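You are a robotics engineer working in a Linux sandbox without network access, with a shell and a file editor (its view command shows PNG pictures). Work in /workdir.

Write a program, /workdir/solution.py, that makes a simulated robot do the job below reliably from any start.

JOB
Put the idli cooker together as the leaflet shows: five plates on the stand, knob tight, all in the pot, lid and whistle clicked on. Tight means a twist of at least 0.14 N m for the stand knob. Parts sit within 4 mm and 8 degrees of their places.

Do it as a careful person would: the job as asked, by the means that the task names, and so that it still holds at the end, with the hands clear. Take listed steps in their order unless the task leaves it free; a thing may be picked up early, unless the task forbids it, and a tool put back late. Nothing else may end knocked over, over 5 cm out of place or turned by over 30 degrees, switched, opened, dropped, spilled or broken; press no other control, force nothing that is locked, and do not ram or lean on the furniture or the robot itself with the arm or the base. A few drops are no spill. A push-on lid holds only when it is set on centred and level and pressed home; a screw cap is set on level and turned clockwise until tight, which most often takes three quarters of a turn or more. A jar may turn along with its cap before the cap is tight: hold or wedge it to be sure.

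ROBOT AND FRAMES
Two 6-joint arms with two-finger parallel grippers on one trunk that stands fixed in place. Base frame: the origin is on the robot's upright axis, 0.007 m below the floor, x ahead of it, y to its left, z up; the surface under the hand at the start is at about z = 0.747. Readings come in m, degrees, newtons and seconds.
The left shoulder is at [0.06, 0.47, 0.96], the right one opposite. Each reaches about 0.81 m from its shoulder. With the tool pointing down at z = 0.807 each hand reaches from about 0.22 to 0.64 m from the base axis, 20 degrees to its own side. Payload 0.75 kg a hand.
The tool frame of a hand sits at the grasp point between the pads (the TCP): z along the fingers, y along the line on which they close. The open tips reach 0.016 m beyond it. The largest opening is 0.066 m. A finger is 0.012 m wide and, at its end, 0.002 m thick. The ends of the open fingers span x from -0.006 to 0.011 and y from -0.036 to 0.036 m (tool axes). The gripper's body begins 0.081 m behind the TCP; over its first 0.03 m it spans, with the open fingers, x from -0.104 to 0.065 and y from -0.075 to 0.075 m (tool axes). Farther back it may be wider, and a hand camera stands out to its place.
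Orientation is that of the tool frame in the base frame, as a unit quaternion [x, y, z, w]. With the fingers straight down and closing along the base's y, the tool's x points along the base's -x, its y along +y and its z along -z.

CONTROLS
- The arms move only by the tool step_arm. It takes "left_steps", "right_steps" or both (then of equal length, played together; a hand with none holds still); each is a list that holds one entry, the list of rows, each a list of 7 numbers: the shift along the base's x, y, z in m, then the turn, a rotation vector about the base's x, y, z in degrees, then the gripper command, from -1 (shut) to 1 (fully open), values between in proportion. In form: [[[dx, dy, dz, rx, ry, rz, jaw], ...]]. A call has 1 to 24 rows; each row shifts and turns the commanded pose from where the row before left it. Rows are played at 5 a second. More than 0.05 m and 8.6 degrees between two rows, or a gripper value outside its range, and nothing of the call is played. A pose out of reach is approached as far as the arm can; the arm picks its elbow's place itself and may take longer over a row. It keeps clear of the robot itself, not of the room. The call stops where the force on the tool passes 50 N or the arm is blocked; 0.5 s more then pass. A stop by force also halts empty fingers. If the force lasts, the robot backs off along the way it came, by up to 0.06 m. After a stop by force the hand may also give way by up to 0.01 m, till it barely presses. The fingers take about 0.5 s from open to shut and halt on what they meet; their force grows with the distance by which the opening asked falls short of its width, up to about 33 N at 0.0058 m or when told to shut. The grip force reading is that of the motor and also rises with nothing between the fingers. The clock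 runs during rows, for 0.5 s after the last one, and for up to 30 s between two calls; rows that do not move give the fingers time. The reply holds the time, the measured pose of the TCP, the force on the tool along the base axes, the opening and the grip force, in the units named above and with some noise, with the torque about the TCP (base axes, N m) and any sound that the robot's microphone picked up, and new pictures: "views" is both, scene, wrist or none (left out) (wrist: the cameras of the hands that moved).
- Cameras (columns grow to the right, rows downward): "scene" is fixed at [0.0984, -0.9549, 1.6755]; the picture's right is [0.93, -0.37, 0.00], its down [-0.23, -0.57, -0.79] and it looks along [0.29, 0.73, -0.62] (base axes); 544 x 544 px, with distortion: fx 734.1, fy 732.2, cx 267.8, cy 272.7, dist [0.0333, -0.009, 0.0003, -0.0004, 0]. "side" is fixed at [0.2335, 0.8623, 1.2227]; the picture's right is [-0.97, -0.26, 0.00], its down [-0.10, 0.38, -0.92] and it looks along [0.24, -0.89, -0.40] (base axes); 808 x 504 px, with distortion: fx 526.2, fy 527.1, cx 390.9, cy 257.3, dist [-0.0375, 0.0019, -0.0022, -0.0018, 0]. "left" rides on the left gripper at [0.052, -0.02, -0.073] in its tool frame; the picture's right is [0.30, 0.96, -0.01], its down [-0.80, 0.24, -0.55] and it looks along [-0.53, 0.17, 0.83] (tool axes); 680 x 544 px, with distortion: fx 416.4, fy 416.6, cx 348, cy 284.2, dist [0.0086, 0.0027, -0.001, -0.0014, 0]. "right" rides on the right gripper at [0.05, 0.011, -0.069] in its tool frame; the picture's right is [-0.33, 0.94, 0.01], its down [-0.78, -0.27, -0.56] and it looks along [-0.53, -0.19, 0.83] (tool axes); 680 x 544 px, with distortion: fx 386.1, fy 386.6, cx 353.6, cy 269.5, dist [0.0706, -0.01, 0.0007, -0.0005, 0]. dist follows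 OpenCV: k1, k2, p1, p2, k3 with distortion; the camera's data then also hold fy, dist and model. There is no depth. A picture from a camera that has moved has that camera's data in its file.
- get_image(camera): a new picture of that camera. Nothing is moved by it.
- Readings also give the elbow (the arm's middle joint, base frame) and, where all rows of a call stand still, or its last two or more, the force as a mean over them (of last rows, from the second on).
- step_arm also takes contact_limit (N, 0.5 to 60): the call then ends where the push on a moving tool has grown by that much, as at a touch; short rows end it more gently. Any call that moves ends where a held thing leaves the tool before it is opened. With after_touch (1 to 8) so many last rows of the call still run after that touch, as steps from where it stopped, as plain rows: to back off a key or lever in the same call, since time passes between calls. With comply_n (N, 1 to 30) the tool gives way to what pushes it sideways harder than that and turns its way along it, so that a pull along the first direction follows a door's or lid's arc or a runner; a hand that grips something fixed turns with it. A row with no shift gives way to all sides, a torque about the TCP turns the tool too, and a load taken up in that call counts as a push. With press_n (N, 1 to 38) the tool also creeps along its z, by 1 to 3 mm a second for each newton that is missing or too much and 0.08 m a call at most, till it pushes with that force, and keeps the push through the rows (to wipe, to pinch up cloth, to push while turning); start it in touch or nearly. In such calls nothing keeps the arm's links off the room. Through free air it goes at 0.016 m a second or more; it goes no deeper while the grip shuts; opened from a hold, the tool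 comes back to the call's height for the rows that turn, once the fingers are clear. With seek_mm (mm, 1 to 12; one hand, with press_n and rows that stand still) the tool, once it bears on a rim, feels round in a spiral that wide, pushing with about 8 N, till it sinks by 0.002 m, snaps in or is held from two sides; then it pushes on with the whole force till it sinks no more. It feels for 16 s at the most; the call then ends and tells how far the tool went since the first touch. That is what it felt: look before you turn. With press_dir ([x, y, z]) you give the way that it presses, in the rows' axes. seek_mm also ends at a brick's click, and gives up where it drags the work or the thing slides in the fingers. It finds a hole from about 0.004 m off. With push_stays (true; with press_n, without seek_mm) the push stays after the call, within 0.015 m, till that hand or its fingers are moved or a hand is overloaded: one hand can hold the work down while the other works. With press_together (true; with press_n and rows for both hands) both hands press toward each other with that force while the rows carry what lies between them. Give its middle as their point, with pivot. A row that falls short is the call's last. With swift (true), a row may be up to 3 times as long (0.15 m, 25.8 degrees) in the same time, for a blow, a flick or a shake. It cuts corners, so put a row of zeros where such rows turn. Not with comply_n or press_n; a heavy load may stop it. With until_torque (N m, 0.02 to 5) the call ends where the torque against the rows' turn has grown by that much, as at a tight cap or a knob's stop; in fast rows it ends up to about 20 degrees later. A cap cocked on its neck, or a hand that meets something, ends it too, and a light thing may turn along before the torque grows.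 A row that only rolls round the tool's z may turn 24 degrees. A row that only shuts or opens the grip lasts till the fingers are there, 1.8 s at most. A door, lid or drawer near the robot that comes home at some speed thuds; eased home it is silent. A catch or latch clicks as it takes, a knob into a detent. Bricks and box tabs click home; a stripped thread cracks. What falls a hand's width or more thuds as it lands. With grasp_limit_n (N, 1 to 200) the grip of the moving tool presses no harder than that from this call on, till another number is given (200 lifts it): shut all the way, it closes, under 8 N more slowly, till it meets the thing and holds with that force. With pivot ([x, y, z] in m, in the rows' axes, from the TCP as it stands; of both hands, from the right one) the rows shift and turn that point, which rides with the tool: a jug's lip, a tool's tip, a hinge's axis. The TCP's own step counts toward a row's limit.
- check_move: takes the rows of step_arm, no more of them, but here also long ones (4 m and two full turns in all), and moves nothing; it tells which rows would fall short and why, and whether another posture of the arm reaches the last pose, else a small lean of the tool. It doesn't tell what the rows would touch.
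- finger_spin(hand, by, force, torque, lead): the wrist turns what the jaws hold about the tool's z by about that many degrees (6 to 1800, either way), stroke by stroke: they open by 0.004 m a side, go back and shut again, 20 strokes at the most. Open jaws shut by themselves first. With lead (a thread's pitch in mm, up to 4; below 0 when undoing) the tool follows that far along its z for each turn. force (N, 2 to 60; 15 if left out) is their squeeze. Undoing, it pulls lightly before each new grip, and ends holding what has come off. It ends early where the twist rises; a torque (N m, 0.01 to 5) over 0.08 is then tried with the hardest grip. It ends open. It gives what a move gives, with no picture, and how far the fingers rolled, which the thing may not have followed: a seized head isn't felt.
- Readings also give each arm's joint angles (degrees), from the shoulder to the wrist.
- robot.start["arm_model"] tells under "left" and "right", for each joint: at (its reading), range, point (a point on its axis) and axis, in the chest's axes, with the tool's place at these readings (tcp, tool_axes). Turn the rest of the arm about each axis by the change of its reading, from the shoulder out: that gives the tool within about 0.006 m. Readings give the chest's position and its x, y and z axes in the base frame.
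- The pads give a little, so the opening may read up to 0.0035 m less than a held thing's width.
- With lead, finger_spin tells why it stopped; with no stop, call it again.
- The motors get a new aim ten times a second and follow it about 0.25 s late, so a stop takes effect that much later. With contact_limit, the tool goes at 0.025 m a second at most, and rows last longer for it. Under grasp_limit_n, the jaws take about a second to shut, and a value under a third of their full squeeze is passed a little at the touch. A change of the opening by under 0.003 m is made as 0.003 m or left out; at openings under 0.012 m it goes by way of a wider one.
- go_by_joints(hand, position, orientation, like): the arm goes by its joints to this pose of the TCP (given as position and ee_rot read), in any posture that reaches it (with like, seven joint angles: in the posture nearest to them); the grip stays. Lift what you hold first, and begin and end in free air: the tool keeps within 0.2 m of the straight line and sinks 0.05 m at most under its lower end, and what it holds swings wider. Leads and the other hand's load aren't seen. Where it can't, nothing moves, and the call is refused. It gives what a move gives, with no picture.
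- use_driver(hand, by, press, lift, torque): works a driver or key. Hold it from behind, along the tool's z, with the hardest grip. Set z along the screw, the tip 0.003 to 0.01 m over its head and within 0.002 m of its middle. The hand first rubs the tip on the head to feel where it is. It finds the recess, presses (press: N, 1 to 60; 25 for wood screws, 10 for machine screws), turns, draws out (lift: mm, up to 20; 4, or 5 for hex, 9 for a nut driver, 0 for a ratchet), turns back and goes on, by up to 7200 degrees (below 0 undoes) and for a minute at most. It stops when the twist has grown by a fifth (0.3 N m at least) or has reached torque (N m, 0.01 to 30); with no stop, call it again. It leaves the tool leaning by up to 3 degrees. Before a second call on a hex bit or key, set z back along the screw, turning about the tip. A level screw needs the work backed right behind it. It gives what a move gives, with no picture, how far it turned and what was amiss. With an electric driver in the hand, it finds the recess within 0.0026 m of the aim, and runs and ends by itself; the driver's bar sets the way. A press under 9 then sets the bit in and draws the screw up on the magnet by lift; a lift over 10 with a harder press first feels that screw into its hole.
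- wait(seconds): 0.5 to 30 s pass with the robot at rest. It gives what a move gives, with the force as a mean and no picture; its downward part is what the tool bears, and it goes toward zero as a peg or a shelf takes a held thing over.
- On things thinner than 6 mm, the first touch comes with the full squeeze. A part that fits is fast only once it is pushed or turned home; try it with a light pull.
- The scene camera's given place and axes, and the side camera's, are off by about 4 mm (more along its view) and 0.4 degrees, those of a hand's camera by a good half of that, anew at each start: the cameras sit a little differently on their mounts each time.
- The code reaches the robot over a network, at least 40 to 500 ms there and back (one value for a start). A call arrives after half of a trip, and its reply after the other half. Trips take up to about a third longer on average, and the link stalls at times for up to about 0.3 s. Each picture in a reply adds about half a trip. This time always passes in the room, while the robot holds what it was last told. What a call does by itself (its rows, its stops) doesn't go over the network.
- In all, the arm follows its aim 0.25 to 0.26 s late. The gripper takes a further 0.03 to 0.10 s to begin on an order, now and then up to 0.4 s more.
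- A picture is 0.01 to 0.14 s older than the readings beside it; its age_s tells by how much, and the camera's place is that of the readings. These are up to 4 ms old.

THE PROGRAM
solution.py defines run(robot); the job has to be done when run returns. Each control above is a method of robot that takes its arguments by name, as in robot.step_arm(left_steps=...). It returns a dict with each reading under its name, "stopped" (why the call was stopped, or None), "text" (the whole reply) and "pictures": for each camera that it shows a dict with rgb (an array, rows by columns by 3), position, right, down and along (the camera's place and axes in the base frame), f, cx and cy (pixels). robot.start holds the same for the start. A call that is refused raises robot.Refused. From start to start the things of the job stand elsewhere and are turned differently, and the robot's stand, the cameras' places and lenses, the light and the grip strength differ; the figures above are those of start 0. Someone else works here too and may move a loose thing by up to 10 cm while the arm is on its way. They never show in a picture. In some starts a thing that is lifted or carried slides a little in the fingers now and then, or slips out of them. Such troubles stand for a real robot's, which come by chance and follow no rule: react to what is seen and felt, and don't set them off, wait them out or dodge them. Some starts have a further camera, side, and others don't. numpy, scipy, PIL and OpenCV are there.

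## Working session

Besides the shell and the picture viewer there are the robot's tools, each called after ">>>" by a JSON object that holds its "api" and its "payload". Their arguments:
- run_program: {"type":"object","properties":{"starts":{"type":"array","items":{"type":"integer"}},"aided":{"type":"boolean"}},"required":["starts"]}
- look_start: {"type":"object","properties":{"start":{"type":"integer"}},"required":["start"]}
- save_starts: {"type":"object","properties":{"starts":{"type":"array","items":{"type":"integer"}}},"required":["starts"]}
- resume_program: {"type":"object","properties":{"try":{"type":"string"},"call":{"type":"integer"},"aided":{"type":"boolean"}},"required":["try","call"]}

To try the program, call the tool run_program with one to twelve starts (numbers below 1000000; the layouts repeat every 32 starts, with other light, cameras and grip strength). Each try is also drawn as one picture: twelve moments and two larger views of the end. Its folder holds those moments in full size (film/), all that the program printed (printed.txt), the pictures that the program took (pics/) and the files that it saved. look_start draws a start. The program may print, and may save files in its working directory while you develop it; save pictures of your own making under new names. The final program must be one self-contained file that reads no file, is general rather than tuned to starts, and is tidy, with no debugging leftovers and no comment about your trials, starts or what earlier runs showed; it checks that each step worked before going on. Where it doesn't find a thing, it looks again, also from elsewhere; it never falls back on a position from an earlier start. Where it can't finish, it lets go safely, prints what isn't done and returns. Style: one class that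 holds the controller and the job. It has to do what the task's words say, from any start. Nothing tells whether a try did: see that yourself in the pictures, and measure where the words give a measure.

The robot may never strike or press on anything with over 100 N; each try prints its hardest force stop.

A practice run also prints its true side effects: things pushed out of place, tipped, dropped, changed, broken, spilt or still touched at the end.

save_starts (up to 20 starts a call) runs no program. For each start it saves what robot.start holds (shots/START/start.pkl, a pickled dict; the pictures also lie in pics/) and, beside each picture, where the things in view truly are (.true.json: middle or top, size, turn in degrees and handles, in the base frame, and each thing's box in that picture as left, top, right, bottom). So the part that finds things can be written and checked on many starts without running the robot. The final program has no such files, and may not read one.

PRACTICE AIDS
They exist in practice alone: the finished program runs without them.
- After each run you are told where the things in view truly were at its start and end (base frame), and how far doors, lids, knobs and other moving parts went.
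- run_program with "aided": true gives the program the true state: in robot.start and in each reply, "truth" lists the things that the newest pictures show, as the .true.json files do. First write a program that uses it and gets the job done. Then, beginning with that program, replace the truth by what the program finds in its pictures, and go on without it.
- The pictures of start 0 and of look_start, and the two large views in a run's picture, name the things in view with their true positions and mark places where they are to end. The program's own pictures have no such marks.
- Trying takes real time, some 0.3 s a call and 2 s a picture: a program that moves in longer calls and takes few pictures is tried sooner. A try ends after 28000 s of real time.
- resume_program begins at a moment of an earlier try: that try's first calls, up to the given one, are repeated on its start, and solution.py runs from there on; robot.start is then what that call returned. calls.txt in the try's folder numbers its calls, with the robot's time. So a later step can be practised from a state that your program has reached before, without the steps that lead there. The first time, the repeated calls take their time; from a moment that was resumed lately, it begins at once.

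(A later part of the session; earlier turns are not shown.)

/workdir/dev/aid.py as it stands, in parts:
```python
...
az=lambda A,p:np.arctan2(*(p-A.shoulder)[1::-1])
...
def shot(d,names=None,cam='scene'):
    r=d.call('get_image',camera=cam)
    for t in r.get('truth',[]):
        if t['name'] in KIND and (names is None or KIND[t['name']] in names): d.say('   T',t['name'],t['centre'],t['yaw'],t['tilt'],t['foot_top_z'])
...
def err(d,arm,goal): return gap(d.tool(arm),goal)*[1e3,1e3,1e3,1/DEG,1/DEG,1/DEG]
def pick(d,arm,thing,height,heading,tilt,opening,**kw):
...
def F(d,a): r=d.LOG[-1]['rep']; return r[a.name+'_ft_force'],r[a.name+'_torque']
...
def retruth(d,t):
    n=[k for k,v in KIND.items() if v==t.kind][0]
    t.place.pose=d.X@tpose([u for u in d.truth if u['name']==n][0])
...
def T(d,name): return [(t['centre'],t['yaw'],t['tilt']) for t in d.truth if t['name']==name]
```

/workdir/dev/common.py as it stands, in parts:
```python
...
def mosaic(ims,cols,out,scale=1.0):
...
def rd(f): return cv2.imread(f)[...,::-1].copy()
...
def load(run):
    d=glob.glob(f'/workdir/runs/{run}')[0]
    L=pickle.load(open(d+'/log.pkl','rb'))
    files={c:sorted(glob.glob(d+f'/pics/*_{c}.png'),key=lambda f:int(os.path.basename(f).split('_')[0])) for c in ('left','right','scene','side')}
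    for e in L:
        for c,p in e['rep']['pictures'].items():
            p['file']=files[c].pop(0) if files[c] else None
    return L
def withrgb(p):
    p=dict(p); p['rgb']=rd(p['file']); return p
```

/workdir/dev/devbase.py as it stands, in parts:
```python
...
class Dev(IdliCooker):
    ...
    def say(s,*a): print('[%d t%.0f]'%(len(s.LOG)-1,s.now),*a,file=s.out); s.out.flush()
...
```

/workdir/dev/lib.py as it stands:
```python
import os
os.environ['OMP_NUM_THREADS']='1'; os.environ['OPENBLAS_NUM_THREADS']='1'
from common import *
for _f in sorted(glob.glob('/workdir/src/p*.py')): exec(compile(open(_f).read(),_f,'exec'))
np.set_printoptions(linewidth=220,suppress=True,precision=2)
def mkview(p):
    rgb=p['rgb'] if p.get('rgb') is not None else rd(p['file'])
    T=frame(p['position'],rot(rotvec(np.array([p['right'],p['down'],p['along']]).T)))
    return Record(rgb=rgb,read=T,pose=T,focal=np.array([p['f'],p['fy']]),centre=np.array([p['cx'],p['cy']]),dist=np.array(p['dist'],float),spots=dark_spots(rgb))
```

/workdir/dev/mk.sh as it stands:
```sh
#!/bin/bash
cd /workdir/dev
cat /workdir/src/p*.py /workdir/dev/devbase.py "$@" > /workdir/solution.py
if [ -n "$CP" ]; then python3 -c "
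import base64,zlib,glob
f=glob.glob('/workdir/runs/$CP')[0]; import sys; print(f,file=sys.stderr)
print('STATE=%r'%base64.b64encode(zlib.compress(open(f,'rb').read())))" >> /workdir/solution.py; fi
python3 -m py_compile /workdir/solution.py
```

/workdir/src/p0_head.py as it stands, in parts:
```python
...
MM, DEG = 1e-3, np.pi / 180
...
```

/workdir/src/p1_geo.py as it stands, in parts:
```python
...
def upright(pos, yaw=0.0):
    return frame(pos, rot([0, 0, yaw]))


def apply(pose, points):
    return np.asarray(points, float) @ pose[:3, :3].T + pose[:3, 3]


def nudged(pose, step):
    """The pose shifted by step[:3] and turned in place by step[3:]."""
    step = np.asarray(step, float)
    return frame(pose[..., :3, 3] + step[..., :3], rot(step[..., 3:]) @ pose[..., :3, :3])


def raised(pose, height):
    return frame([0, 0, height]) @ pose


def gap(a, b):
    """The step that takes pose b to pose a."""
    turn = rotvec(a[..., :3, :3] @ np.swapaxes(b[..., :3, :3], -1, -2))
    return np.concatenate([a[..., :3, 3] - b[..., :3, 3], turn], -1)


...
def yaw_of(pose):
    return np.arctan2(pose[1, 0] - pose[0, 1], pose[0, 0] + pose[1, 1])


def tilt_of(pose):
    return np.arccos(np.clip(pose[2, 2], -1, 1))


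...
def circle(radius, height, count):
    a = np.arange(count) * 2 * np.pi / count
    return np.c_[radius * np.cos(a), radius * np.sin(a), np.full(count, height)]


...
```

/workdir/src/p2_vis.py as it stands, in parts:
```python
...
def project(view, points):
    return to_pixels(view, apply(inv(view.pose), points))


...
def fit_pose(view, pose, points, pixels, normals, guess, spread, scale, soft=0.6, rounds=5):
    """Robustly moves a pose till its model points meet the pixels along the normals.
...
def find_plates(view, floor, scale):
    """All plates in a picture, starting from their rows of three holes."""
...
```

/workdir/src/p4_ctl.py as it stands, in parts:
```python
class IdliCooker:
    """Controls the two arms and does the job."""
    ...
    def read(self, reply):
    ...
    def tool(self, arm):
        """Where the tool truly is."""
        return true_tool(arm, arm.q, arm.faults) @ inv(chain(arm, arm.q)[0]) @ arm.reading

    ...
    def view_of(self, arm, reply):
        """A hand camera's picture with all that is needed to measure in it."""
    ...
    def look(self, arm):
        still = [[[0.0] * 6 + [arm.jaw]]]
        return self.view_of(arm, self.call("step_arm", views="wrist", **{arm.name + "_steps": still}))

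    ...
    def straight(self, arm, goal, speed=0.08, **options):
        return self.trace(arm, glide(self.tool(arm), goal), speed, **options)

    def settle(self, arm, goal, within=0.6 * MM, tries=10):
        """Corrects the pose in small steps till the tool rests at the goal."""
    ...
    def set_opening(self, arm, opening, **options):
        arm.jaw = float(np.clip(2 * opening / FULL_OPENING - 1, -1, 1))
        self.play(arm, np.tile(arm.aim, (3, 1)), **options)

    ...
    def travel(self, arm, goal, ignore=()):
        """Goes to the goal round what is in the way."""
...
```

```bash
cd /workdir && cat runs/014*/out.txt | cut -c1-150
```

```text
[2 t484] pot grasp 30 59.99999999999999
[15 t507] width 0.0019 [-0.2  0.7 -0.3  0.1 -0.2 -0.4]
[16 t509] lift [ -2.    2.1 -13.3   1.5   1.1  -0.5] [-27.4, 25.1, -8.5] [0.08, -0.48, 0.01]
[19 t514]    STOP stopped in row 4 (left hand): the force on the tool passed its limit at 50 N (the readings are from after the stop); the commanded p
[22 t517]    STOP stopped in row 1 (left hand): the force on the tool passed its limit at 50 N (the readings are from after the stop); the commanded p
[24 t519]    STOP stopped in row 2 (left hand): the force on the tool passed its limit at 50 N (the readings are from after the stop); the commanded p
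[26 t522]    STOP stopped in row 2 (left hand): the force on the tool passed its limit at 50 N (the readings are from after the stop); the commanded p
[27 t522]    T idli pot [0.541, -0.021, 0.843] -78.0 1 [0.767, 0.919]
[29 t525]    STOP stopped in row 4 (left hand): the force on the tool passed its limit at 50 N (the readings are from after the stop); the commanded p
[29 t525] via [ -20.6 -173.5  -17.6    1.5    1.    -9.8]
[30 t525]    T idli pot [0.542, -0.012, 0.834] -77.0 1 [0.757, 0.912]
[32 t533] via [-1.2 -4.4  8.1  0.1 -0.5 -0.6]
[33 t533]    T idli pot [0.546, 0.333, 0.861] -48.0 1 [0.785, 0.938]
[34 t537] via [-0.4 -1.1 10.2  0.2 -1.  -0.1]
[35 t537]    T idli pot [0.436, 0.407, 0.863] -33.0 1 [0.786, 0.941]
[36 t540] z 10 [-0.6  0.   9.9 -0.1 -1.6  0. ] [0.8, -2.1, 2.3]
[37 t540]    T idli pot [0.438, 0.409, 0.847] -30.0 2 [0.768, 0.926]
[40 t544]    T idli pot [0.444, 0.413, 0.833] -30.0 0 [0.758, 0.908]
[40 t544]    T idli stand [0.396, 0.183, 0.824] 116.0 0 [0.758, 0.89]
[40 t544] heading (np.float64(0.00912168886402329), np.float64(-0.7059710767621008))
[42 t550] travel True [ 5.9 -0.8 -1.3 -1.8  0.4  0. ]
[45 t554] down [-0.7  0.1 -0.2  0.   0.2  0.1]
[52 t560] settle True [-0.1 -0.1  0.7  0.1 -0.1 -0.1]
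[53 t562] width 25.0 [-0.1 -0.   1.2  0.  -0.2 -0.1]
[54 t564] lifted [ 0.2  0.5 -5.6  0.5  0.7 -0.2]
[54 t564] [-0.8, -0.6, -13.7] [-0.1, -0.28, -0.01]
[55 t564]    T idli stand [0.395, 0.184, 0.847] 116.0 1 [0.78, 0.914]
[56 t569] travel True [ 6.1 -4.4  2.7  0.1 -0.4 -0.2]
[59 t572]    T idli pot [0.444, 0.413, 0.833] -30.0 0 [0.758, 0.908]
[59 t572]    T idli stand [0.444, 0.413, 0.984] 147.0 0 [0.918, 1.05]
[61 t575] z 140 [-0.9  0.9 -0.5 -0.2  0.1  0. ] [19.6, -2.0, 2.0]
[62 t577] z 120 [-3.4  1.   0.3 -0.1  0.1  0.1] [2.6, 1.1, 3.3]
[63 t580] z 90 [-4.4  0.8 -2.4 -0.   0.3  0.3] [2.7, 0.7, 2.7]
[64 t582] z 60 [-4.7  0.1 -3.7  0.3  0.3 -0.3] [2.7, -0.5, 2.6]
[65 t585] z 30 [-4.2  0.4 -4.4  0.3  0.5 -0.2] [2.2, -0.6, 2.9]
[66 t586] z 15 [-3.8  0.8 -4.1 -0.1  0.6  0.1] [2.6, -1.6, 2.5]
[67 t587] z 10 [-1.4 -0.9 -2.1  0.   0.2  0.2] [-6.6, 1.3, -0.9]
[68 t588] z 7 [ 0.2 -0.3 -0.8 -0.1 -0.1 -0.5] [-8.4, 0.1, -1.7]
[69 t589] z 4 [ 1.3  0.  -0.3 -0.3 -0.7 -0.1] [11.1, -1.7, 7.2]
[70 t590] z 1 [ 1.2  0.2  2.8 -0.  -0.6  0.2] [-5.3, 1.3, 2.6]
[71 t591] z -2 [ 1.3  0.2  5.7 -0.1 -0.8  0.2] [11.8, -0.2, 20.6]
[76 t597]    T idli pot [0.442, 0.414, 0.833] -30.0 0 [0.758, 0.908]
[76 t597]    T idli stand [0.445, 0.413, 0.828] 148.0 0 [0.762, 0.894]
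[76 t597]    T idli plate [0.446, 0.413, 0.827] -86.0 0 [0.812, 0.842]
[76 t597]    T idli plate [0.445, 0.413, 0.787] -83.0 0 [0.772, 0.803]
[76 t597]    T idli plate [0.445, 0.413, 0.847] 31.0 0 [0.832, 0.862]
[76 t597]    T idli plate [0.446, 0.413, 0.807] 153.0 0 [0.792, 0.822]
[76 t597]    T idli plate [0.445, 0.413, 0.867] -86.0 0 [0.851, 0.882]
[76 t597]    T stand knob [0.445, 0.413, 0.893] 64.0 0 [0.882, 0.904]
[78 t604] travel True [ 1.6  2.4 -4.6 -0.2 -0.3 -0.3]
[81 t609] down [-1.6  2.   0.1  0.1 -0.1  0.1]
[88 t615] settle True [-0.5 -0.2 -0.3  0.1  0.1  0. ]
[89 t617] width 23.5 [ 0.  -0.9  0.  -0.2  0.   0.4]
[90 t619] lifted [ 1.2 -1.1 -1.6  0.1  0.2  0.2]
[90 t619] [-1.1, 1.1, -9.8] [-0.2, -0.24, -0.01]
[93 t626] z 10 [-1.5  0.8  1.  -0.2  0.  -0.3] [2.4, -3.9, 4.6]
[94 t628] z 6 [-1.   0.7  0.8  0.1  0.2  0.1] [-10.0, 9.6, 8.3]
[95 t629] z 3 [ 1.  -1.1  3.7 -0.4 -0.4 -0.2] [-9.9, 9.0, 10.4]
[98 t633]    T idli pot [0.442, 0.414, 0.833] -30.0 0 [0.758, 0.908]
[98 t633]    T idli pot lid [0.397, 0.162, 0.783] 92.0 0 [0.758, 0.807]
[100 t637] travel True [ 1.8 -0.4  2.   0.1 -1.   0.1]
[102 t640] down [-0.7  0.1  1.3 -0.   0.1  0.5]
[103 t641] settle True [-0.  -0.1 -0.5 -0.1 -0.2 -0.1]
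[104 t642] width 23.5 [-0.  -0.  -0.7 -0.1 -0.1 -0.1]
[105 t645] lifted [-0.4  0.3 -2.5  0.2  0.1 -0.1]
[107 t651] travel True [ 5.6 -2.   3.8  0.1 -0.6 -0. ]
[113 t657]    T idli pot [0.442, 0.414, 0.833] -30.0 0 [0.758, 0.908]
[113 t657]    T idli pot lid [0.442, 0.413, 0.934] 123.0 0 [0.909, 0.959]
[115 t660] z 154 [-0.7  0.1 -0.2 -0.   0.1  0.1] [3.7, -1.3, 5.4]
[116 t661] z 151 [-0.7  0.1  0.  -0.   0.1  0.1] [3.7, -0.5, 7.1]
[117 t662] z 148 [-0.3  0.   2.7 -0.  -0.  -0.2] [4.2, -0.4, 11.7]
[118 t663]    !! heard : snap
[118 t663] z 145 [ 0.3 -0.2  4.6  0.  -0.5 -0.3] [5.9, 0.1, 21.2]
[119 t664] z 143 [ 0.8  0.1  6.6 -0.2 -1.2 -0.1] [5.5, -1.8, 29.2]
[120 t664]    T idli pot [0.443, 0.413, 0.833] -30.0 0 [0.758, 0.908]
[120 t664]    T idli pot lid [0.443, 0.413, 0.925] 123.0 0 [0.9, 0.949]
```

```bash
cd /workdir/dev && python3 - <<'E'
from lib import *
L=load('014_start28')
for k in (15,16,19,29,32): r=L[k]['rep']; print(k,r['left_joint angles'],r['left_ft_force'])
print([(k,L[k]['rep']['left_width']) for k in (89,90,91,92,93,104,105,106,107,119)])
print(L[118]['rep']['text'][-200:])
f=sorted(glob.glob('../runs/014_start28/pics/*left.png')); print([os.path.basename(x) for x in f])
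mosaic([rd(x) for x in f[-10:] if 1][:5]+[rd(x) for x in f[-4:]],3,'m0.png',0.75)
E
```

```text
15 [41.7, 53.8, 0.0, 39.0, -7.9, 59.8, 9.7] [2.9, -2.2, 0.5]
16 [41.7, 55.1, 0.0, 34.7, -7.7, 64.6, 9.0] [-27.4, 25.1, -8.5]
19 [41.7, 54.9, 0.0, 35.3, -7.9, 63.7, 9.6] [10.0, -7.9, 1.0]
29 [41.0, 54.2, 0.0, 37.3, -8.1, 62.6, 8.8] [-26.9, 23.6, -7.7]
32 [10.2, 13.3, 0.0, 103.9, -10.4, 34.9, 11.9] [18.6, -5.0, -5.9]
[(89, 0.0235), (90, 0.0235), (91, 0.0235), (92, 0.0235), (93, 0.0235), (104, 0.0235), (105, 0.0235), (106, 0.0235), (107, 0.0235), (119, 0.0235)]
the tool's z of: [160.0, -180.0]
chest position: [-0.0004, -0.0001, 0.96]
chest axes: [[1.0, 0.0, 0.0004], [0.0, 1.0, 0.0002], [-0.0004, -0.0002, 1.0]]
heard: snap
stops so far: 5, the hardest at 50 N
['305_left.png', '325_left.png', '357_left.png', '369_left.png', '372_left.png', '373_left.png', '389_left.png', '404_left.png', '412_left.png', '419_left.png']
```

View /workdir/dev/m0.png

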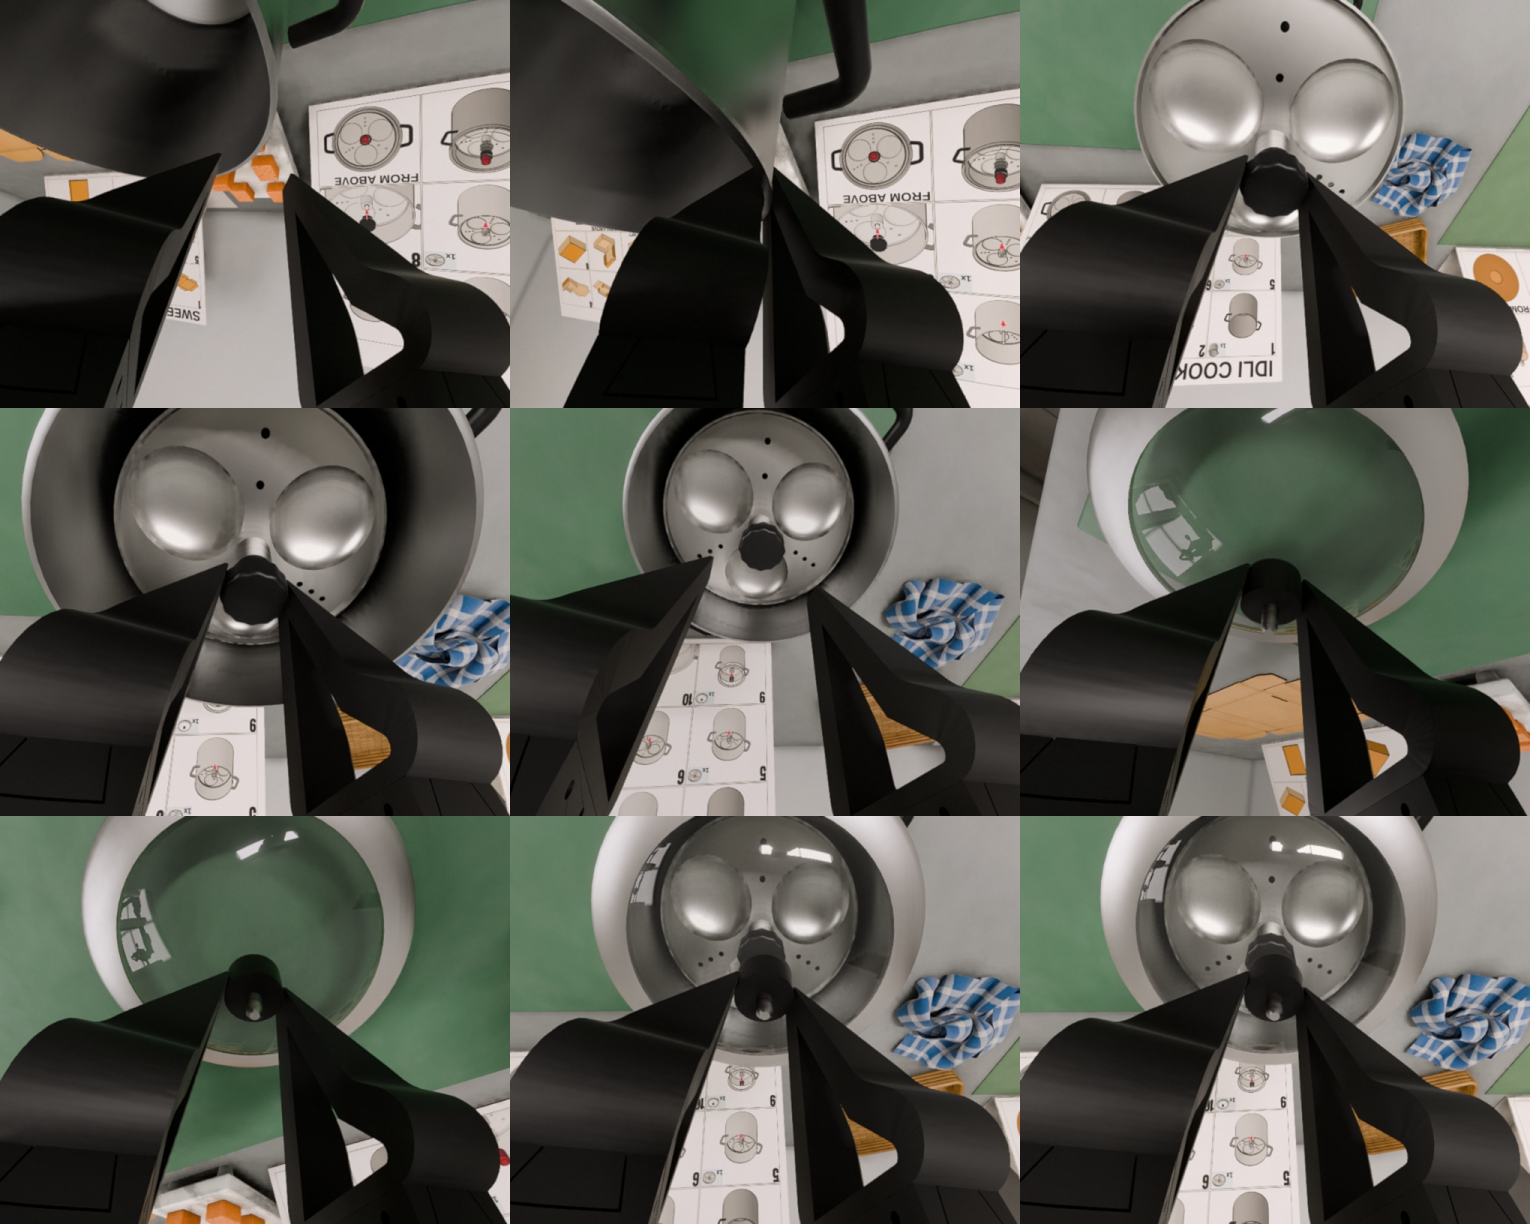

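```bash
cd /workdir/dev && python3 - <<'E'
from lib import *
L=load('014_start28')
for k in (98,113): print([t for t in L[k]['rep']['truth'] if 'lid' in t['name'] and 'idli' in t['name']])
for k in (52,53,88,89,94,95,103,104,105,112,119): r=L[k]['rep']; print(k,r.get('left_position'),r.get('left_ft_force'))
print(L[118]['rep']['text'][-620:-150])
f=sorted(glob.glob('../runs/014_start28/pics/*left.png'))
ims=[rd(f[i])[120:340,220:460] for i in (6,7,9)]
for r in ('008_start1','008_start9','008_start27'):
    for tag in ('close lid','close pot','close whistle'):
        x=[rd(p['file']) for e in load(r) if e['tag']==tag for c,p in e['rep']['pictures'].items()]
        ims.append(cv2.resize(x[0 if 'pot' in tag else 1],(275,220),interpolation=cv2.INTER_AREA) if 'wh' not in tag else x[1][60:280,220:460])
mosaic(ims,6,'m0.png',1)
E
```

```text
[{'name': 'idli pot lid', 'centre': [0.397, 0.162, 0.783], 'size': [0.153, 0.153, 0.049], 'yaw': 92.0, 'tilt': 0, 'foot_top_z': [0.758, 0.807], 'handles': [[0.397, 0.162, 0.789]]}]
[{'name': 'idli pot lid', 'centre': [0.442, 0.413, 0.934], 'size': [0.153, 0.153, 0.049], 'yaw': 123.0, 'tilt': 0, 'foot_top_z': [0.909, 0.959], 'handles': [[0.442, 0.413, 0.941]]}]
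52 [0.4006, 0.1847, 0.9009] [0.2, 0.1, -8.6]
53 [0.4006, 0.1847, 0.9014] [3.8, -3.2, -0.4]
88 [0.366, -0.0524, 0.7976] [-0.7, 0.2, -7.0]
89 [0.3665, -0.0532, 0.7979] [12.4, -21.7, -0.7]
94 [0.3943, 0.1679, 0.8036] [-10.0, 9.6, 8.3]
95 [0.3963, 0.166, 0.8034] [-9.9, 9.0, 10.4]
103 [0.4013, 0.1632, 0.7982] [-8.1, 6.7, 4.0]
104 [0.4013, 0.1633, 0.798] [-7.3, 6.4, 3.9]
105 [0.4011, 0.1639, 0.8263] [-1.3, 1.0, -11.2]
112 [0.4457, 0.4138, 0.9562] [16.8, -2.4, -0.1]
119 [0.4463, 0.4145, 0.9469] [5.5, -1.8, 29.2]
_joint angles: [8.8, 10.1, 0.0, 99.0, -1.3, 72.3, -7.4]
left_elbow: [0.1699, 0.4532, 1.2447]
right_position: [0.3389, -0.452, 1.0575]
right_ee_rot: [0.017, 0.999, 0.031, -0.011]
right_ft_force: [0.0, 0.5, 0.0]
right_torque: [-0.02, -0.19, -0.05]
right_width: 0.066
right_gripper_force: 0.1
right_joint angles: [1.2, -14.4, 0.0, 106.0, 3.6, 89.6, 3.0]
right_elbow: [0.043, -0.4701, 1.2649]
left joints allow a turn about the tool's z of: [160.0, -180.0]
chest position: [
```

View /workdir/dev/m0.png

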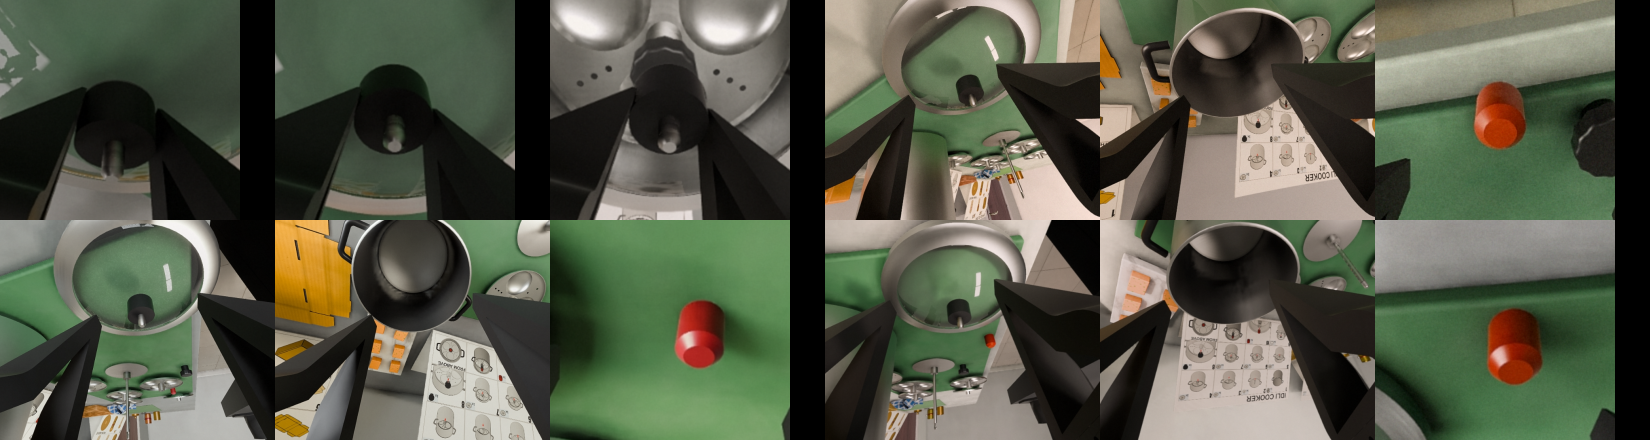

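```bash
cd /workdir/dev && cat >> ../src/p2_vis.py <<'E'


def tones(rgb):
    """Channels in which steel, anything that isn't black, and red stand out."""
    r, g, b = np.moveaxis(np.log(cv2.GaussianBlur(rgb.astype(np.float32), (0, 0), 0.8) + 25), 2, 0)
    return {"steel": np.minimum(r, np.minimum(g, b)), "light": np.maximum(r, g), "red": r - np.maximum(g, b)}


def sample(image, pixels):
    pixels = np.asarray(pixels, np.float32)
    return cv2.remap(image, pixels[..., 0], pixels[..., 1], cv2.INTER_LINEAR)


def outline_marks(view, pose, outlines, scale, reach):
    """Points on a round thing's outlines with the edge pixels next to them and their normals,
    and how many of its points are in sight."""
    marks, in_sight = [], 0
    for tone, sign, circles in outlines:
        points = np.vstack([circle(radius * MM, z * MM, 90) for radius, z in circles])
        pixels = project(view, apply(pose, scale * points))
        normals = project(view, apply(pose @ upright([0, 0, 0], 0.01), scale * points)) - pixels
        normals = normals[:, ::-1] * [-1, 1] / (norm(normals, axis=1)[:, None] + 1e-9)
        span = np.clip(reach * view.focal[0] / norm(apply(pose, scale * points) - view.pose[:3, 3], axis=1), 2.5, 40)
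        lines = pixels[:, None] + (np.linspace(-1, 1, 41) * span[:, None])[..., None] * normals[:, None]
        keep = sample(view.clear, lines).all(1)
        if len(circles) > 1:
            keep &= np.isin(np.arange(len(points)), cv2.convexHull(pixels.astype(np.float32), returnPoints=False))
        values = sign * sample(view.tones[tone], lines)
        slopes = (values[:, 2:] - values[:, :-2]) * 10 / span[:, None]
        best = (slopes * np.hanning(79)[20:-20])[:, 1:-1].argmax(1) + 1
        a, b, c = (slopes[np.arange(len(best)), best + k] for k in (-1, 0, 1))
        offset = (best - 19 + np.clip((a - c) / np.minimum(2 * (a + c - 2 * b), -1e-9), -1, 1)) * span / 20
        found = keep & (b > 0.025) & (b >= np.maximum(a, c))
        marks.append((points[found], (pixels + offset[:, None] * normals)[found], normals[found]))
        in_sight += keep.sum()
    return [np.vstack(column) for column in zip(*marks)], in_sight


def match_outlines(view, guess, outlines, scale, spread, slack=6 * MM):
    """Fits a round thing to the edges near where its outlines should be."""
    pose = guess
    for reach in (slack, slack * 0.6, 2 * MM, 1.2 * MM):
        marks, in_sight = outline_marks(view, pose, outlines, scale, min(reach, slack))
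        if len(marks[0]) < 15:
            return None
        density = view.focal[0] / norm(apply(pose, scale * marks[0]) - view.pose[:3, 3], axis=1).mean()
        pose, misses, info = fit_pose(view, pose, *marks, guess, spread, scale, soft=max(0.4, reach * density / 5))
    good = abs(misses) < max(0.7, 0.4 * MM * density)
    return Record(pose=pose, info=info / 30, marks=[m[good] for m in marks], count=good.sum(),
                  share=good.sum() / in_sight)
E
cat >> lib.py <<'E'
KIND={'idli plate':'plate','idli stand':'stand','stand knob':'knob','whistle':'whistle','idli pot lid':'lid','idli pot':'pot'}
class Fake:
    def __init__(s,start): s.start=start
def replay(run,tags=None):
    """views with the run's last calibration, and the truth"""
    L=load(run)
    def rep(e): r=dict(e['rep']); r['pictures']={c:withrgb(p) for c,p in r['pictures'].items() if c in('left','right')}; return r
    d=IdliCooker(Fake(rep(L[0]))); V=[]; T={}
    for e in L:
        for h,st in e.get('state',{}).items(): getattr(d,h).faults=st['faults']; d.scale=st['scale']; d.board=st['board']
    for k,e in enumerate(L):
        for t in e['rep'].get('truth',[]):
            if t['name'] in KIND and t['name']!='idli plate': T[KIND[t['name']]]=t
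            if t['name']=='green board': T['board']=t
        for h in e.get('state',{}):
            if k and (tags is None or e['tag'].startswith(tags)):
                r=rep(e); d.read(r); v=d.view_of(getattr(d,h),r); v.tones=tones(v.rgb); v.tag=e['tag']; v.k=k; v.T=dict(T); v.truth=r.get('truth'); V.append(v)
    return d,V
def tguess(d,v,kind):
    t=v.T[kind]; return upright([*t['centre'][:2],t['foot_top_z'][0]-v.T['board']['foot_top_z'][1]+d.board],np.radians(t['yaw']))
def draw(v,pose,circles,scale,im=None,col=(255,0,255),z=1):
    im=v.rgb.copy() if im is None else im
    for r,h in circles:
        for p in project(v,apply(pose,scale*circle(r*MM,h*MM,60))): cv2.circle(im,(int((p[0]+.5)*z),int((p[1]+.5)*z)),1,col,-1)
    return im
def crop(v,pose,circles,scale,size=400,pad=1.25):
    px=project(v,apply(pose,scale*np.vstack([circle(r*MM,h*MM,30) for r,h in circles]))); c=(px.min(0)+px.max(0))/2; w=(px.max(0)-px.min(0)).max()*pad
    z=size/w; M=np.array([[z,0,size/2-c[0]*z],[0,z,size/2-c[1]*z]]); im=cv2.warpAffine(v.rgb,M,(size,size),flags=cv2.INTER_CUBIC)
    im=(255*(im/255.)**0.6).astype(np.uint8)
    for i,(r,h) in enumerate(circles):
        for p in project(v,apply(pose,scale*circle(r*MM,h*MM,40)))@M[:,:2].T+M[:,2]: cv2.circle(im,(int(round(p[0])),int(round(p[1]))),1,[(255,0,255),(0,255,255),(255,255,0),(0,0,255),(255,0,0)][i%5],-1)
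    return im
RUNS=['008_start%d'%s for s in (1,2,5,9,12,20,27,31)]+['007_start19']
E
cat > m1.py <<'E'
from lib import *
OUT={"stand":[("steel",-1,[(50.5,3)])],"lid":[("steel",1,[(64,14)]),("steel",-1,[(77,9)])],"pot":[("steel",1,[(70.5,151)]),("steel",-1,[(72.5,151)])],
"knob":[("light",1,[(13.3,9),(13.3,22)])],"whistle":[("red",-1,[(9,0),(9,17),(6,21)])]}
ims=[]
for run in RUNS[:3]:
    d,V=replay(run,'close')
    for v in V:
        kind=v.tag.split()[1]; g=tguess(d,v,kind)
        f=match_outlines(v,g,OUT[kind],d.scale,np.r_[.02,.02,.02,1e-4,1e-4,1e-4],12*MM)
        if f is None: print(run,kind,'none'); continue
        print(run,kind,v.arm.name,gap(f.pose,g)[:3]*1e3,f.count,'%.2f'%f.share)
        if run==RUNS[2]: ims.append(crop(v,f.pose,[c for o in OUT[kind] for c in o[2]]+{'lid':[(12,38),(12,24),(3,50)],'pot':[(50.5,4)],'stand':[(3,133),(9,18)]}.get(kind,[]),d.scale))
mosaic(ims,4,'m0.png')
E
python3 m1.py
```

```text
008_start1 stand left [-8.73 -1.62  0.32] 80 0.89
008_start1 stand left [-8.72 -2.13  0.13] 77 0.86
008_start1 knob left [ -5.19  -4.68 -13.37] 54 0.59
008_start1 knob left [-2.56 -1.97 -8.25] 54 0.59
008_start1 whistle left [  1.8  -10.71 -34.99] 47 0.51
008_start1 whistle left [-9.08 -1.57 -1.01] 79 0.86
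008_start1 pot right [-7.3  -1.42 -0.76] 70 0.51
008_start1 pot right [-7.48 -0.79 -1.3 ] 73 0.61
008_start1 lid right [-5.47  0.11 -8.02] 73 0.51
008_start1 lid right [-6.32  1.97 -6.02] 50 0.39
008_start2 stand left [ 0.25  2.66 -0.94] 72 0.80
008_start2 stand left [ 0.26  2.39 -1.91] 71 0.84
008_start2 pot right [ 0.41 -1.92 -1.54] 53 0.42
008_start2 pot right [ 0.27 -1.5  -1.15] 56 0.52
008_start2 knob right [ 3.34  1.99 -8.62] 61 0.66
008_start2 knob right [ 3.59  5.45 -6.43] 38 0.41
008_start2 lid right [ 1.33  0.29 -8.2 ] 66 0.47
008_start2 lid right [ 0.36  1.64 -6.48] 52 0.48
008_start2 whistle right [ 0.17 -0.76 -2.06] 76 0.83
008_start2 whistle right [-0.32  0.56 -2.02] 80 0.85
008_start5 stand left [7.86 4.87 1.07] 76 0.84
008_start5 stand left [7.79 4.62 0.9 ] 65 0.72
008_start5 knob left [12.63  1.03 -7.14] 54 0.59
008_start5 knob left [ 8.4   3.71 -1.18] 39 0.42
008_start5 whistle left [10.01  4.15 -1.37] 77 0.84
008_start5 whistle left [12.24  3.92 -3.26] 79 0.84
008_start5 pot right [ 5.68  0.39 -1.92] 95 0.53
008_start5 pot right [ 5.18  0.5  -1.95] 96 0.66
008_start5 lid right [ 7.15  2.62 -8.33] 76 0.44
008_start5 lid right [ 5.46  4.06 -6.24] 63 0.44
```

View /workdir/dev/m0.png

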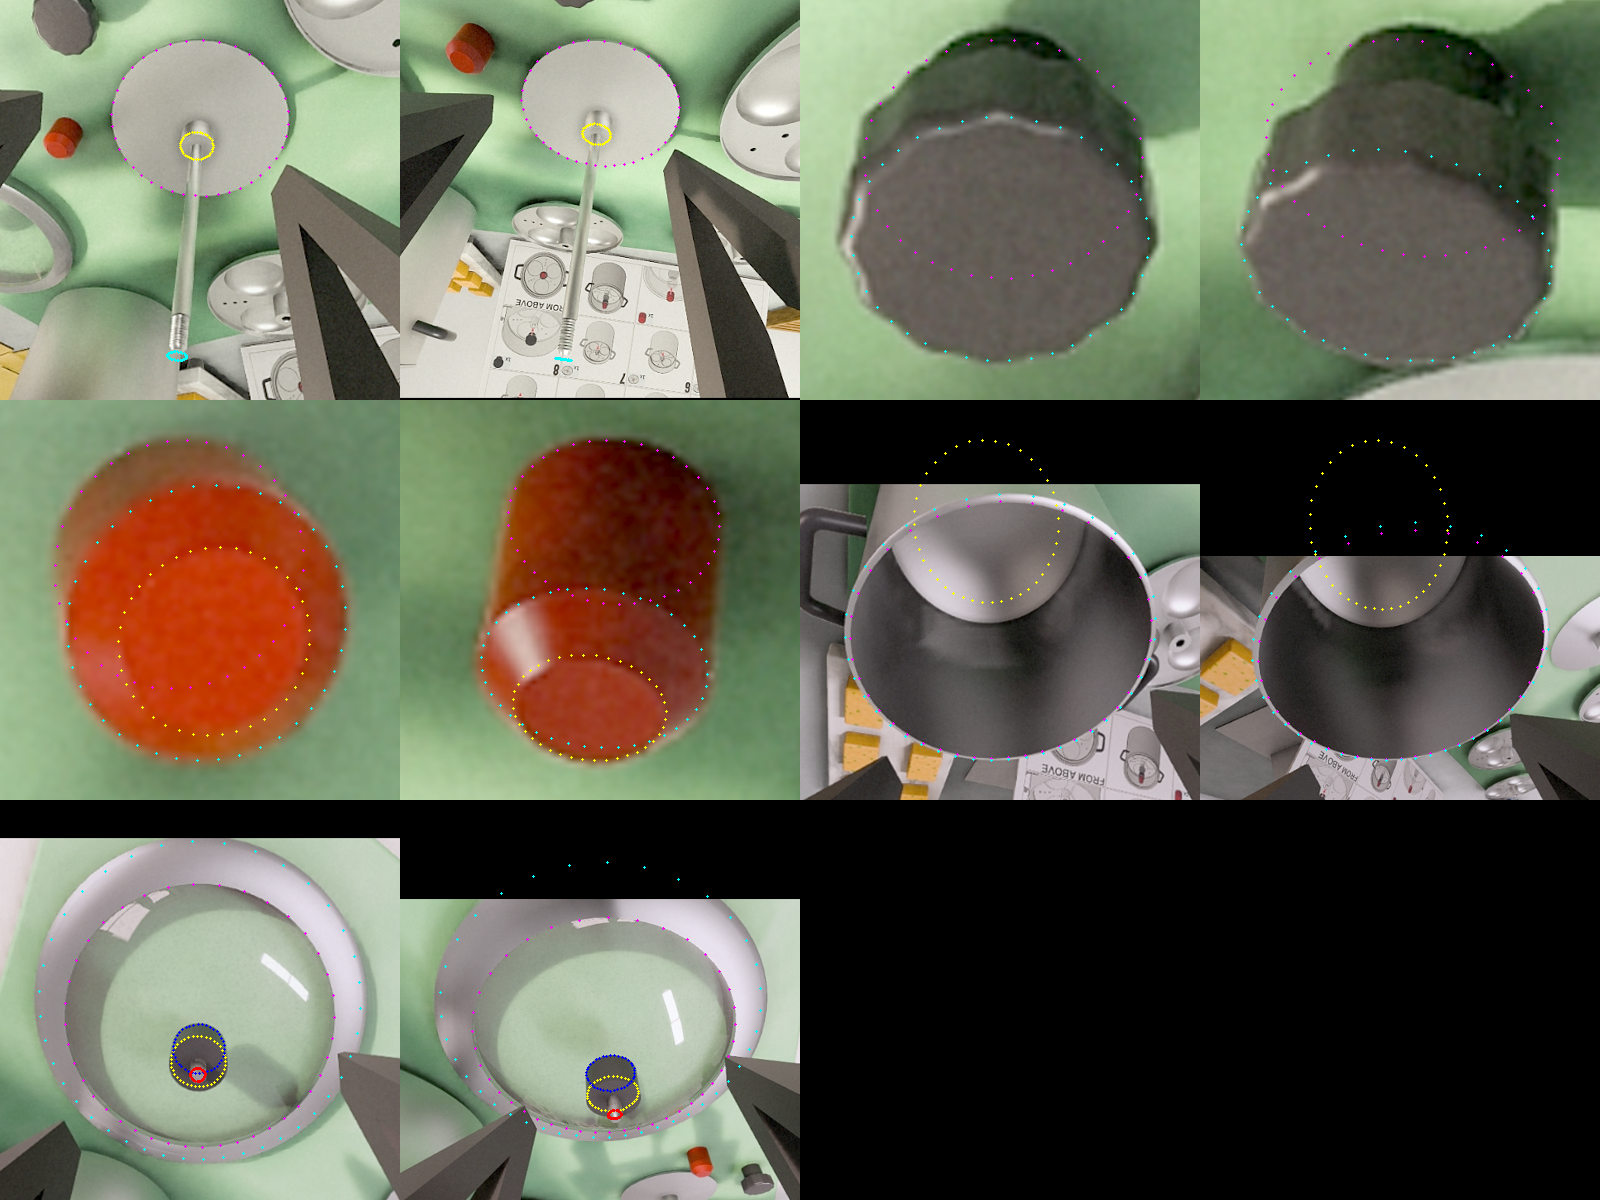

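```bash
cd /workdir/dev && cat > m2.py <<'E'
from lib import *
from scipy.optimize import least_squares
OUT={"stand":[("steel",-1,[(50.5,2)])],
"lid":[("steel",1,[(62,13)]),("steel",-1,[(76.5,9)]),("light",1,[(12,21),(12,37)])],"pot":[("steel",1,[(70,151)]),("steel",-1,[(72.5,151)])],
"knob":[("light",1,[(9,0),(13.,11),(13.,22)])],"whistle":[("red",-1,[(9,0),(9,17),(6,21)])],"plate":[("steel",-1,[(64.5,10),(64.5,14)])]}
D={k:[] for k in OUT}
for run in RUNS:
    d,V=replay(run,('close','cal'))
    for v in V:
        kind=v.tag.split()[1] if 'close' in v.tag else 'lid' if v.tag=='cal2' else 'plate'
        if kind=='plate':
            if v.k%3: continue
            P=[p for p in find_plates(v,d.board,d.scale) if tilt_of(p.pose)<2*DEG and len(p.holes)==9]
            if not P: continue
            g=P[0].pose
        else:
            if v.T[kind]['tilt']: continue
            g=tguess(d,v,kind)
        v.rgb=None; v.tones={k:x for k,x in v.tones.items() if k in [o[0] for o in OUT[kind]]}
        D[kind].append(Record(v=v,g=g,pose=g,scale=d.scale,run=run))
for kind,S in D.items():
    for it in range(3):
        C=np.array([c for o in OUT[kind] for c in o[2]],float); use=[]
        for s in S:
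            f=match_outlines(s.v,s.pose,OUT[kind],s.scale,np.r_[.02,.02,.0003,1e-4,1e-4,1e-4] if kind!='plate' else np.full(6,1e-6),12*MM if it==0 and kind!='plate' else 3*MM)
            if not f or f.share<0.2: continue
            s.pose=f.pose; s.f=f; s.m,_=outline_marks(s.v,s.pose,OUT[kind],s.scale,2*MM); p=s.m[0]
            s.ci=norm(np.c_[norm(p[:,:2],axis=1),p[:,2]][:,None]/MM-C,axis=2).argmin(1); s.u=p[:,:2]/norm(p[:,:2],axis=1)[:,None]; use.append(s)
        def res(x):
            c=x[:C.size].reshape(-1,2); o=x[C.size:].reshape(-1,3); R=[(c-C).ravel()*.3]; pos={}
            for s,k in zip(use,o):
                pts=apply(s.pose,s.scale*MM*np.c_[s.u*c[s.ci,:1],c[s.ci,1]])+k*MM
                r=((project(s.v,pts)-s.m[1])*s.m[2]).sum(1); R.append(np.sign(r)*np.sqrt(np.log1p((r/.5)**2))*.4)
                dd=(s.pose[:3,3]-s.g[:3,3])/MM+k
                R.append(dd/.1 if kind=='plate' else dd[2:]/1.0); pos.setdefault(s.run,[]).append(dd[:2])
            for p in pos.values(): r=(np.array(p)-np.mean(p,0)).ravel(); R.append(np.sign(r)*np.sqrt(np.log1p(r**2))*2)
            return np.hstack(R)
        x=least_squares(res,np.r_[C.ravel(),np.zeros(3*len(use))],max_nfev=12).x
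        c=iter(x[:C.size].reshape(-1,2).round(2).tolist()); OUT[kind]=[(a,b,[tuple(next(c)) for _ in cs]) for a,b,cs in OUT[kind]]
        for s,k in zip(use,x[C.size:].reshape(-1,3)): s.pose=nudged(s.pose,np.r_[k*MM,0,0,0])
    print(kind,OUT[kind],len(use),'/',len(S),'share',np.percentile([s.f.share for s in use],[0,25,50]),'dz',np.percentile([(s.pose-s.g)[2,3]*1e3 for s in use],[0,50,100]))
E
time python3 m2.py
```

```text
stand [('steel', -1, [(50.81, 2.62)])] 18 / 18 share [0.69 0.82 0.87] dz [-2.09  0.25  0.8 ]
lid [('steel', 1, [(62.09, 10.93)]), ('steel', -1, [(76.48, 8.34)]), ('light', 1, [(12.04, 21.2), (12.19, 37.37)])] 42 / 42 share [0.54 0.69 0.71] dz [-1.42 -0.04  1.2 ]
pot [('steel', 1, [(70.1, 150.12)]), ('steel', -1, [(72.68, 149.89)])] 18 / 18 share [0.53 0.59 0.64] dz [-0.75 -0.04  0.91]
knob [('light', 1, [(8.5, -0.64), (12.96, 11.26), (12.85, 20.65)])] 17 / 18 share [0.61 0.7  0.76] dz [-0.57 -0.01  0.62]
whistle [('red', -1, [(8.93, -0.02), (9.01, 16.49), (5.55, 20.68)])] 18 / 18 share [0.26 0.85 0.86] dz [-0.75 -0.05  0.66]
plate [('steel', -1, [(64.04, 9.51), (64.68, 14.81)])] 23 / 23 share [0.45 0.66 0.75] dz [-0.06  0.    0.04]
real	0m45.949s
user	0m44.636s
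sys	0m1.080s
```

```bash
cd /workdir/dev && ls ../runs/014*/ | grep cp_; cat > e9.py <<'E'
def down(d,L,at,zs,lim=4):
    for z in zs:
        n=len(d.sounds); d.straight(L,at(z),0.03); e=err(d,L,at(z)); d.say('z',z,e,F(d,L)[0])
        if e[2]>lim or len(d.sounds)>n: break
def main(d):
    L=d.left; S=d.get('stand'); P=d.get('pot'); LID=d.get('lid'); W=d.get('whistle')
    at=lambda z:upright(P.place.pose[:3,3]+[0,0.003,z*MM],yaw_of(LID.place.pose)+30*DEG)@inv(L.grip)
    d.settle(L,at(161))
    down(d,L,at,(158,156,154,152,150,148,146,144),9); shot(d,['lid','pot'])
    d.straight(L,raised(d.tool(L),0.004)); d.set_opening(L,0.045); L.held=None; d.straight(L,raised(d.tool(L),0.07)); shot(d,['lid','pot']); retruth(d,LID); d.look(L)
    pick(d,L,W,5*MM,az(L,W.place.pose[:3,3]),0,0.04); d.look(L)
    at=lambda z:upright(LID.place.pose[:3,3]+[0,0.0015,z*MM],yaw_of(W.place.pose)+50*DEG)@inv(L.grip)
    d.say('travel',d.travel(L,at(70)),err(d,L,at(70))); d.settle(L,at(53)); d.look(L); shot(d,['lid','whistle'],'left')
    down(d,L,at,(50,48,46,44,42,40,38,36,34,32),9); shot(d,['lid','whistle'],'left')
    d.straight(L,raised(d.tool(L),0.004)); d.set_opening(L,0.045); L.held=None; d.straight(L,raised(d.tool(L),0.05)); shot(d,['lid','whistle'],'left')
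E
CP=014_start28/cp_lid* ./mk.sh aid.py e9.py
```

```text
cp_lid_114.pkl/workdir/runs/014_start28/cp_lid_114.pkl
```

>>> {"api": "resume_program", "payload": {"try": "014_start28", "call": 366, "aided": true}}

```text
start 28: the program ran to its end; ended at 727 s after 55 calls; force stops 5, the hardest at 50 N; side effects: none; picture: runs/015_start28/film.png
truly, at the start (base frame, m): idli pot middle [0.536, -0.021, 0.833], turned -81.0 degrees; idli stand middle [0.406, 0.177, 0.824], turned 164.0 degrees; idli plate middle [0.326, 0.306, 0.773], turned -34.0 degrees; idli plate middle [0.275, 0.524, 0.77], turned -25.0 degrees; idli plate middle [0.505, 0.304, 0.773], turned 55.0 degrees; idli plate middle [0.492, 0.456, 0.773], turned -104.0 degrees; idli plate middle [0.55, 0.159, 0.773], turned -24.0 degrees; stand knob middle [0.281, 0.103, 0.769], turned -156.0 degrees; idli pot lid middle [0.364, -0.057, 0.783], turned 79.0 degrees; whistle middle [0.314, 0.032, 0.769], turned -119.0 degrees; green board middle [0.436, 0.196, 0.752], turned -84.0 degrees; yellow sweet box right front ear middle [0.558, -0.255, 0.748], turned to -0.0 degrees (shut 90.0, open 0.0); mango sweet middle [0.711, -0.02, 0.792], turned 98.0 degrees; mango sweet middle [0.712, -0.084, 0.792], turned -85.0 degrees; yellow sweet box inner wall middle [0.667, -0.195, 0.748], turned to 0.0 degrees (shut 90.0, open 0.0)
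truly, at the end (base frame, m): idli pot middle [0.44, 0.417, 0.833], turned -33.0 degrees; idli stand middle [0.444, 0.415, 0.828], turned 147.0 degrees; idli plate middle [0.445, 0.415, 0.827], turned -87.0 degrees; idli plate middle [0.445, 0.416, 0.787], turned -83.0 degrees; idli plate middle [0.444, 0.415, 0.847], turned 30.0 degrees; idli plate middle [0.445, 0.415, 0.807], turned 153.0 degrees; idli plate middle [0.445, 0.415, 0.867], turned -86.0 degrees; stand knob middle [0.444, 0.415, 0.893], turned 64.0 degrees; idli pot lid middle [0.44, 0.417, 0.926], turned 124.0 degrees; whistle middle [0.44, 0.417, 0.951], turned -71.0 degrees; green board middle [0.436, 0.196, 0.752], turned -84.0 degrees; yellow sweet box right back ear middle [0.579, -0.455, 0.748], turned to 0.0 degrees (shut 90.0, open 0.0); yellow sweet box right side middle [0.569, -0.357, 0.748], turned to 0.0 degrees (shut 90.0, open 0.0); idli cooker leaflet middle [0.776, 0.268, 0.879], turned -82.0 degrees; yellow sweet box right lid wing middle [0.599, -0.551, 0.748], turned to 0.0 degrees (shut 90.0, open 0.0); napkin middle [0.583, 0.707, 0.761], its own corners [[0.565, 0.655, 0.747], [0.517, 0.744, 0.77], [0.532, 0.732, 0.761], [0.656, 0.649, 0.747]], 29% lying open
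truly, parts that move: yellow sweet box right front ear turns from 90 (shut) to 0 (open) degrees: -0 at the start, -0 to -0 on the way, -0 at the end; yellow sweet box inner wall turns from 90 (shut) to 0 (open) degrees: 0 at the start, 0 to 0 on the way, 0 at the end; yellow sweet box right back ear turns from 90 (shut) to 0 (open) degrees: 0 at the start, 0 to 0 on the way, 0 at the end; yellow sweet box right side turns from 90 (shut) to 0 (open) degrees: 0 at the start, 0 to 0 on the way, 0 at the end; yellow sweet box right lid wing turns from 90 (shut) to 0 (open) degrees: 0 at the start, 0 to 0 on the way, 0 at the end; yellow sweet box wall top turns from 90 (shut) to 0 (open) degrees: -0 at the start, -0 to -0 on the way, -0 at the end
```

```bash
cd /workdir && cat runs/015*/out.txt | cut -c1-150; cd dev; python3 -c "
from common import *
f=sorted(glob.glob('../runs/015_start28/pics/*left.png')); mosaic([rd(x) for x in f[-6:]],3,'m0.png',0.7)"
```

```text
[8 t666] z 158 [ 0.6 -0.2  0.2  0.  -0.4 -0.1] [1.4, -0.6, 4.5]
[9 t667] z 156 [-0.4  0.1 -0.8  0.   0.2 -0.1] [2.8, -1.0, 4.0]
[10 t668] z 154 [ 0.1 -0.3 -1.5 -0.   0.1  0.2] [3.9, -0.8, 3.9]
[11 t669] z 152 [ 0.3  0.1 -0.9 -0.  -0.   0.2] [10.1, -2.0, -4.7]
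[12 t670] z 150 [ 0.3  0.4 -0.3 -0.1 -0.1 -0.4] [2.7, -1.7, 5.6]
[13 t670] z 148 [ 1.3 -0.1 -0.  -0.2 -0.4 -0. ] [2.1, 0.7, 4.2]
[14 t671] z 146 [ 0.4 -0.5 -0.6 -0.  -0.   0.2] [3.7, 1.5, 3.5]
[15 t672] z 144 [ 0.3 -0.5 -1.   0.1 -0.1  0.1] [7.6, -0.4, 8.7]
[16 t672]    T idli pot [0.44, 0.417, 0.833] -33.0 0 [0.758, 0.908]
[16 t672]    T idli pot lid [0.439, 0.417, 0.926] 124.0 0 [0.901, 0.951]
[20 t678]    T idli pot [0.44, 0.417, 0.833] -33.0 0 [0.758, 0.908]
[20 t678]    T idli pot lid [0.44, 0.417, 0.926] 124.0 0 [0.901, 0.951]
[23 t686] travel True [-1.   3.6 -0.2 -0.2 -0.2 -0.5]
[29 t692] down [-0.5  1.6  1.5  0.2 -0.  -0.2]
[37 t700] settle True [-0.5  0.2  0.   0.1  0.1 -0.4]
[38 t702] width 16.8 [ 0.4 -1.5  1.3 -0.5 -0.2 -0. ]
[39 t704] lifted [ 1.6 -1.4  1.3 -0.2 -0.1 -0. ]
[42 t713] travel True [ 3.6 -2.8  5.5  0.1  0.2 -0. ]
[48 t719]    T idli pot lid [0.44, 0.417, 0.926] 124.0 0 [0.901, 0.951]
[48 t719]    T whistle [0.442, 0.418, 0.964] -72.0 0 [0.954, 0.975]
[49 t720] z 50 [-0.2 -0.2 -0.3 -0.  -0.3 -0.1] [2.7, 0.9, 6.5]
[50 t721]    !! heard : snap
[50 t721] z 48 [-0.  -0.2  1.3 -0.1 -0.3 -0.2] [-12.6, 0.4, 0.8]
[51 t721]    T idli pot lid [0.44, 0.417, 0.926] 124.0 0 [0.901, 0.951]
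[51 t721]    T whistle [0.442, 0.417, 0.96] -72.0 1 [0.95, 0.971]
[55 t726]    T idli pot lid [0.44, 0.417, 0.926] 124.0 0 [0.901, 0.951]
[55 t726]    T whistle [0.44, 0.417, 0.951] -71.0 0 [0.941, 0.961]
```

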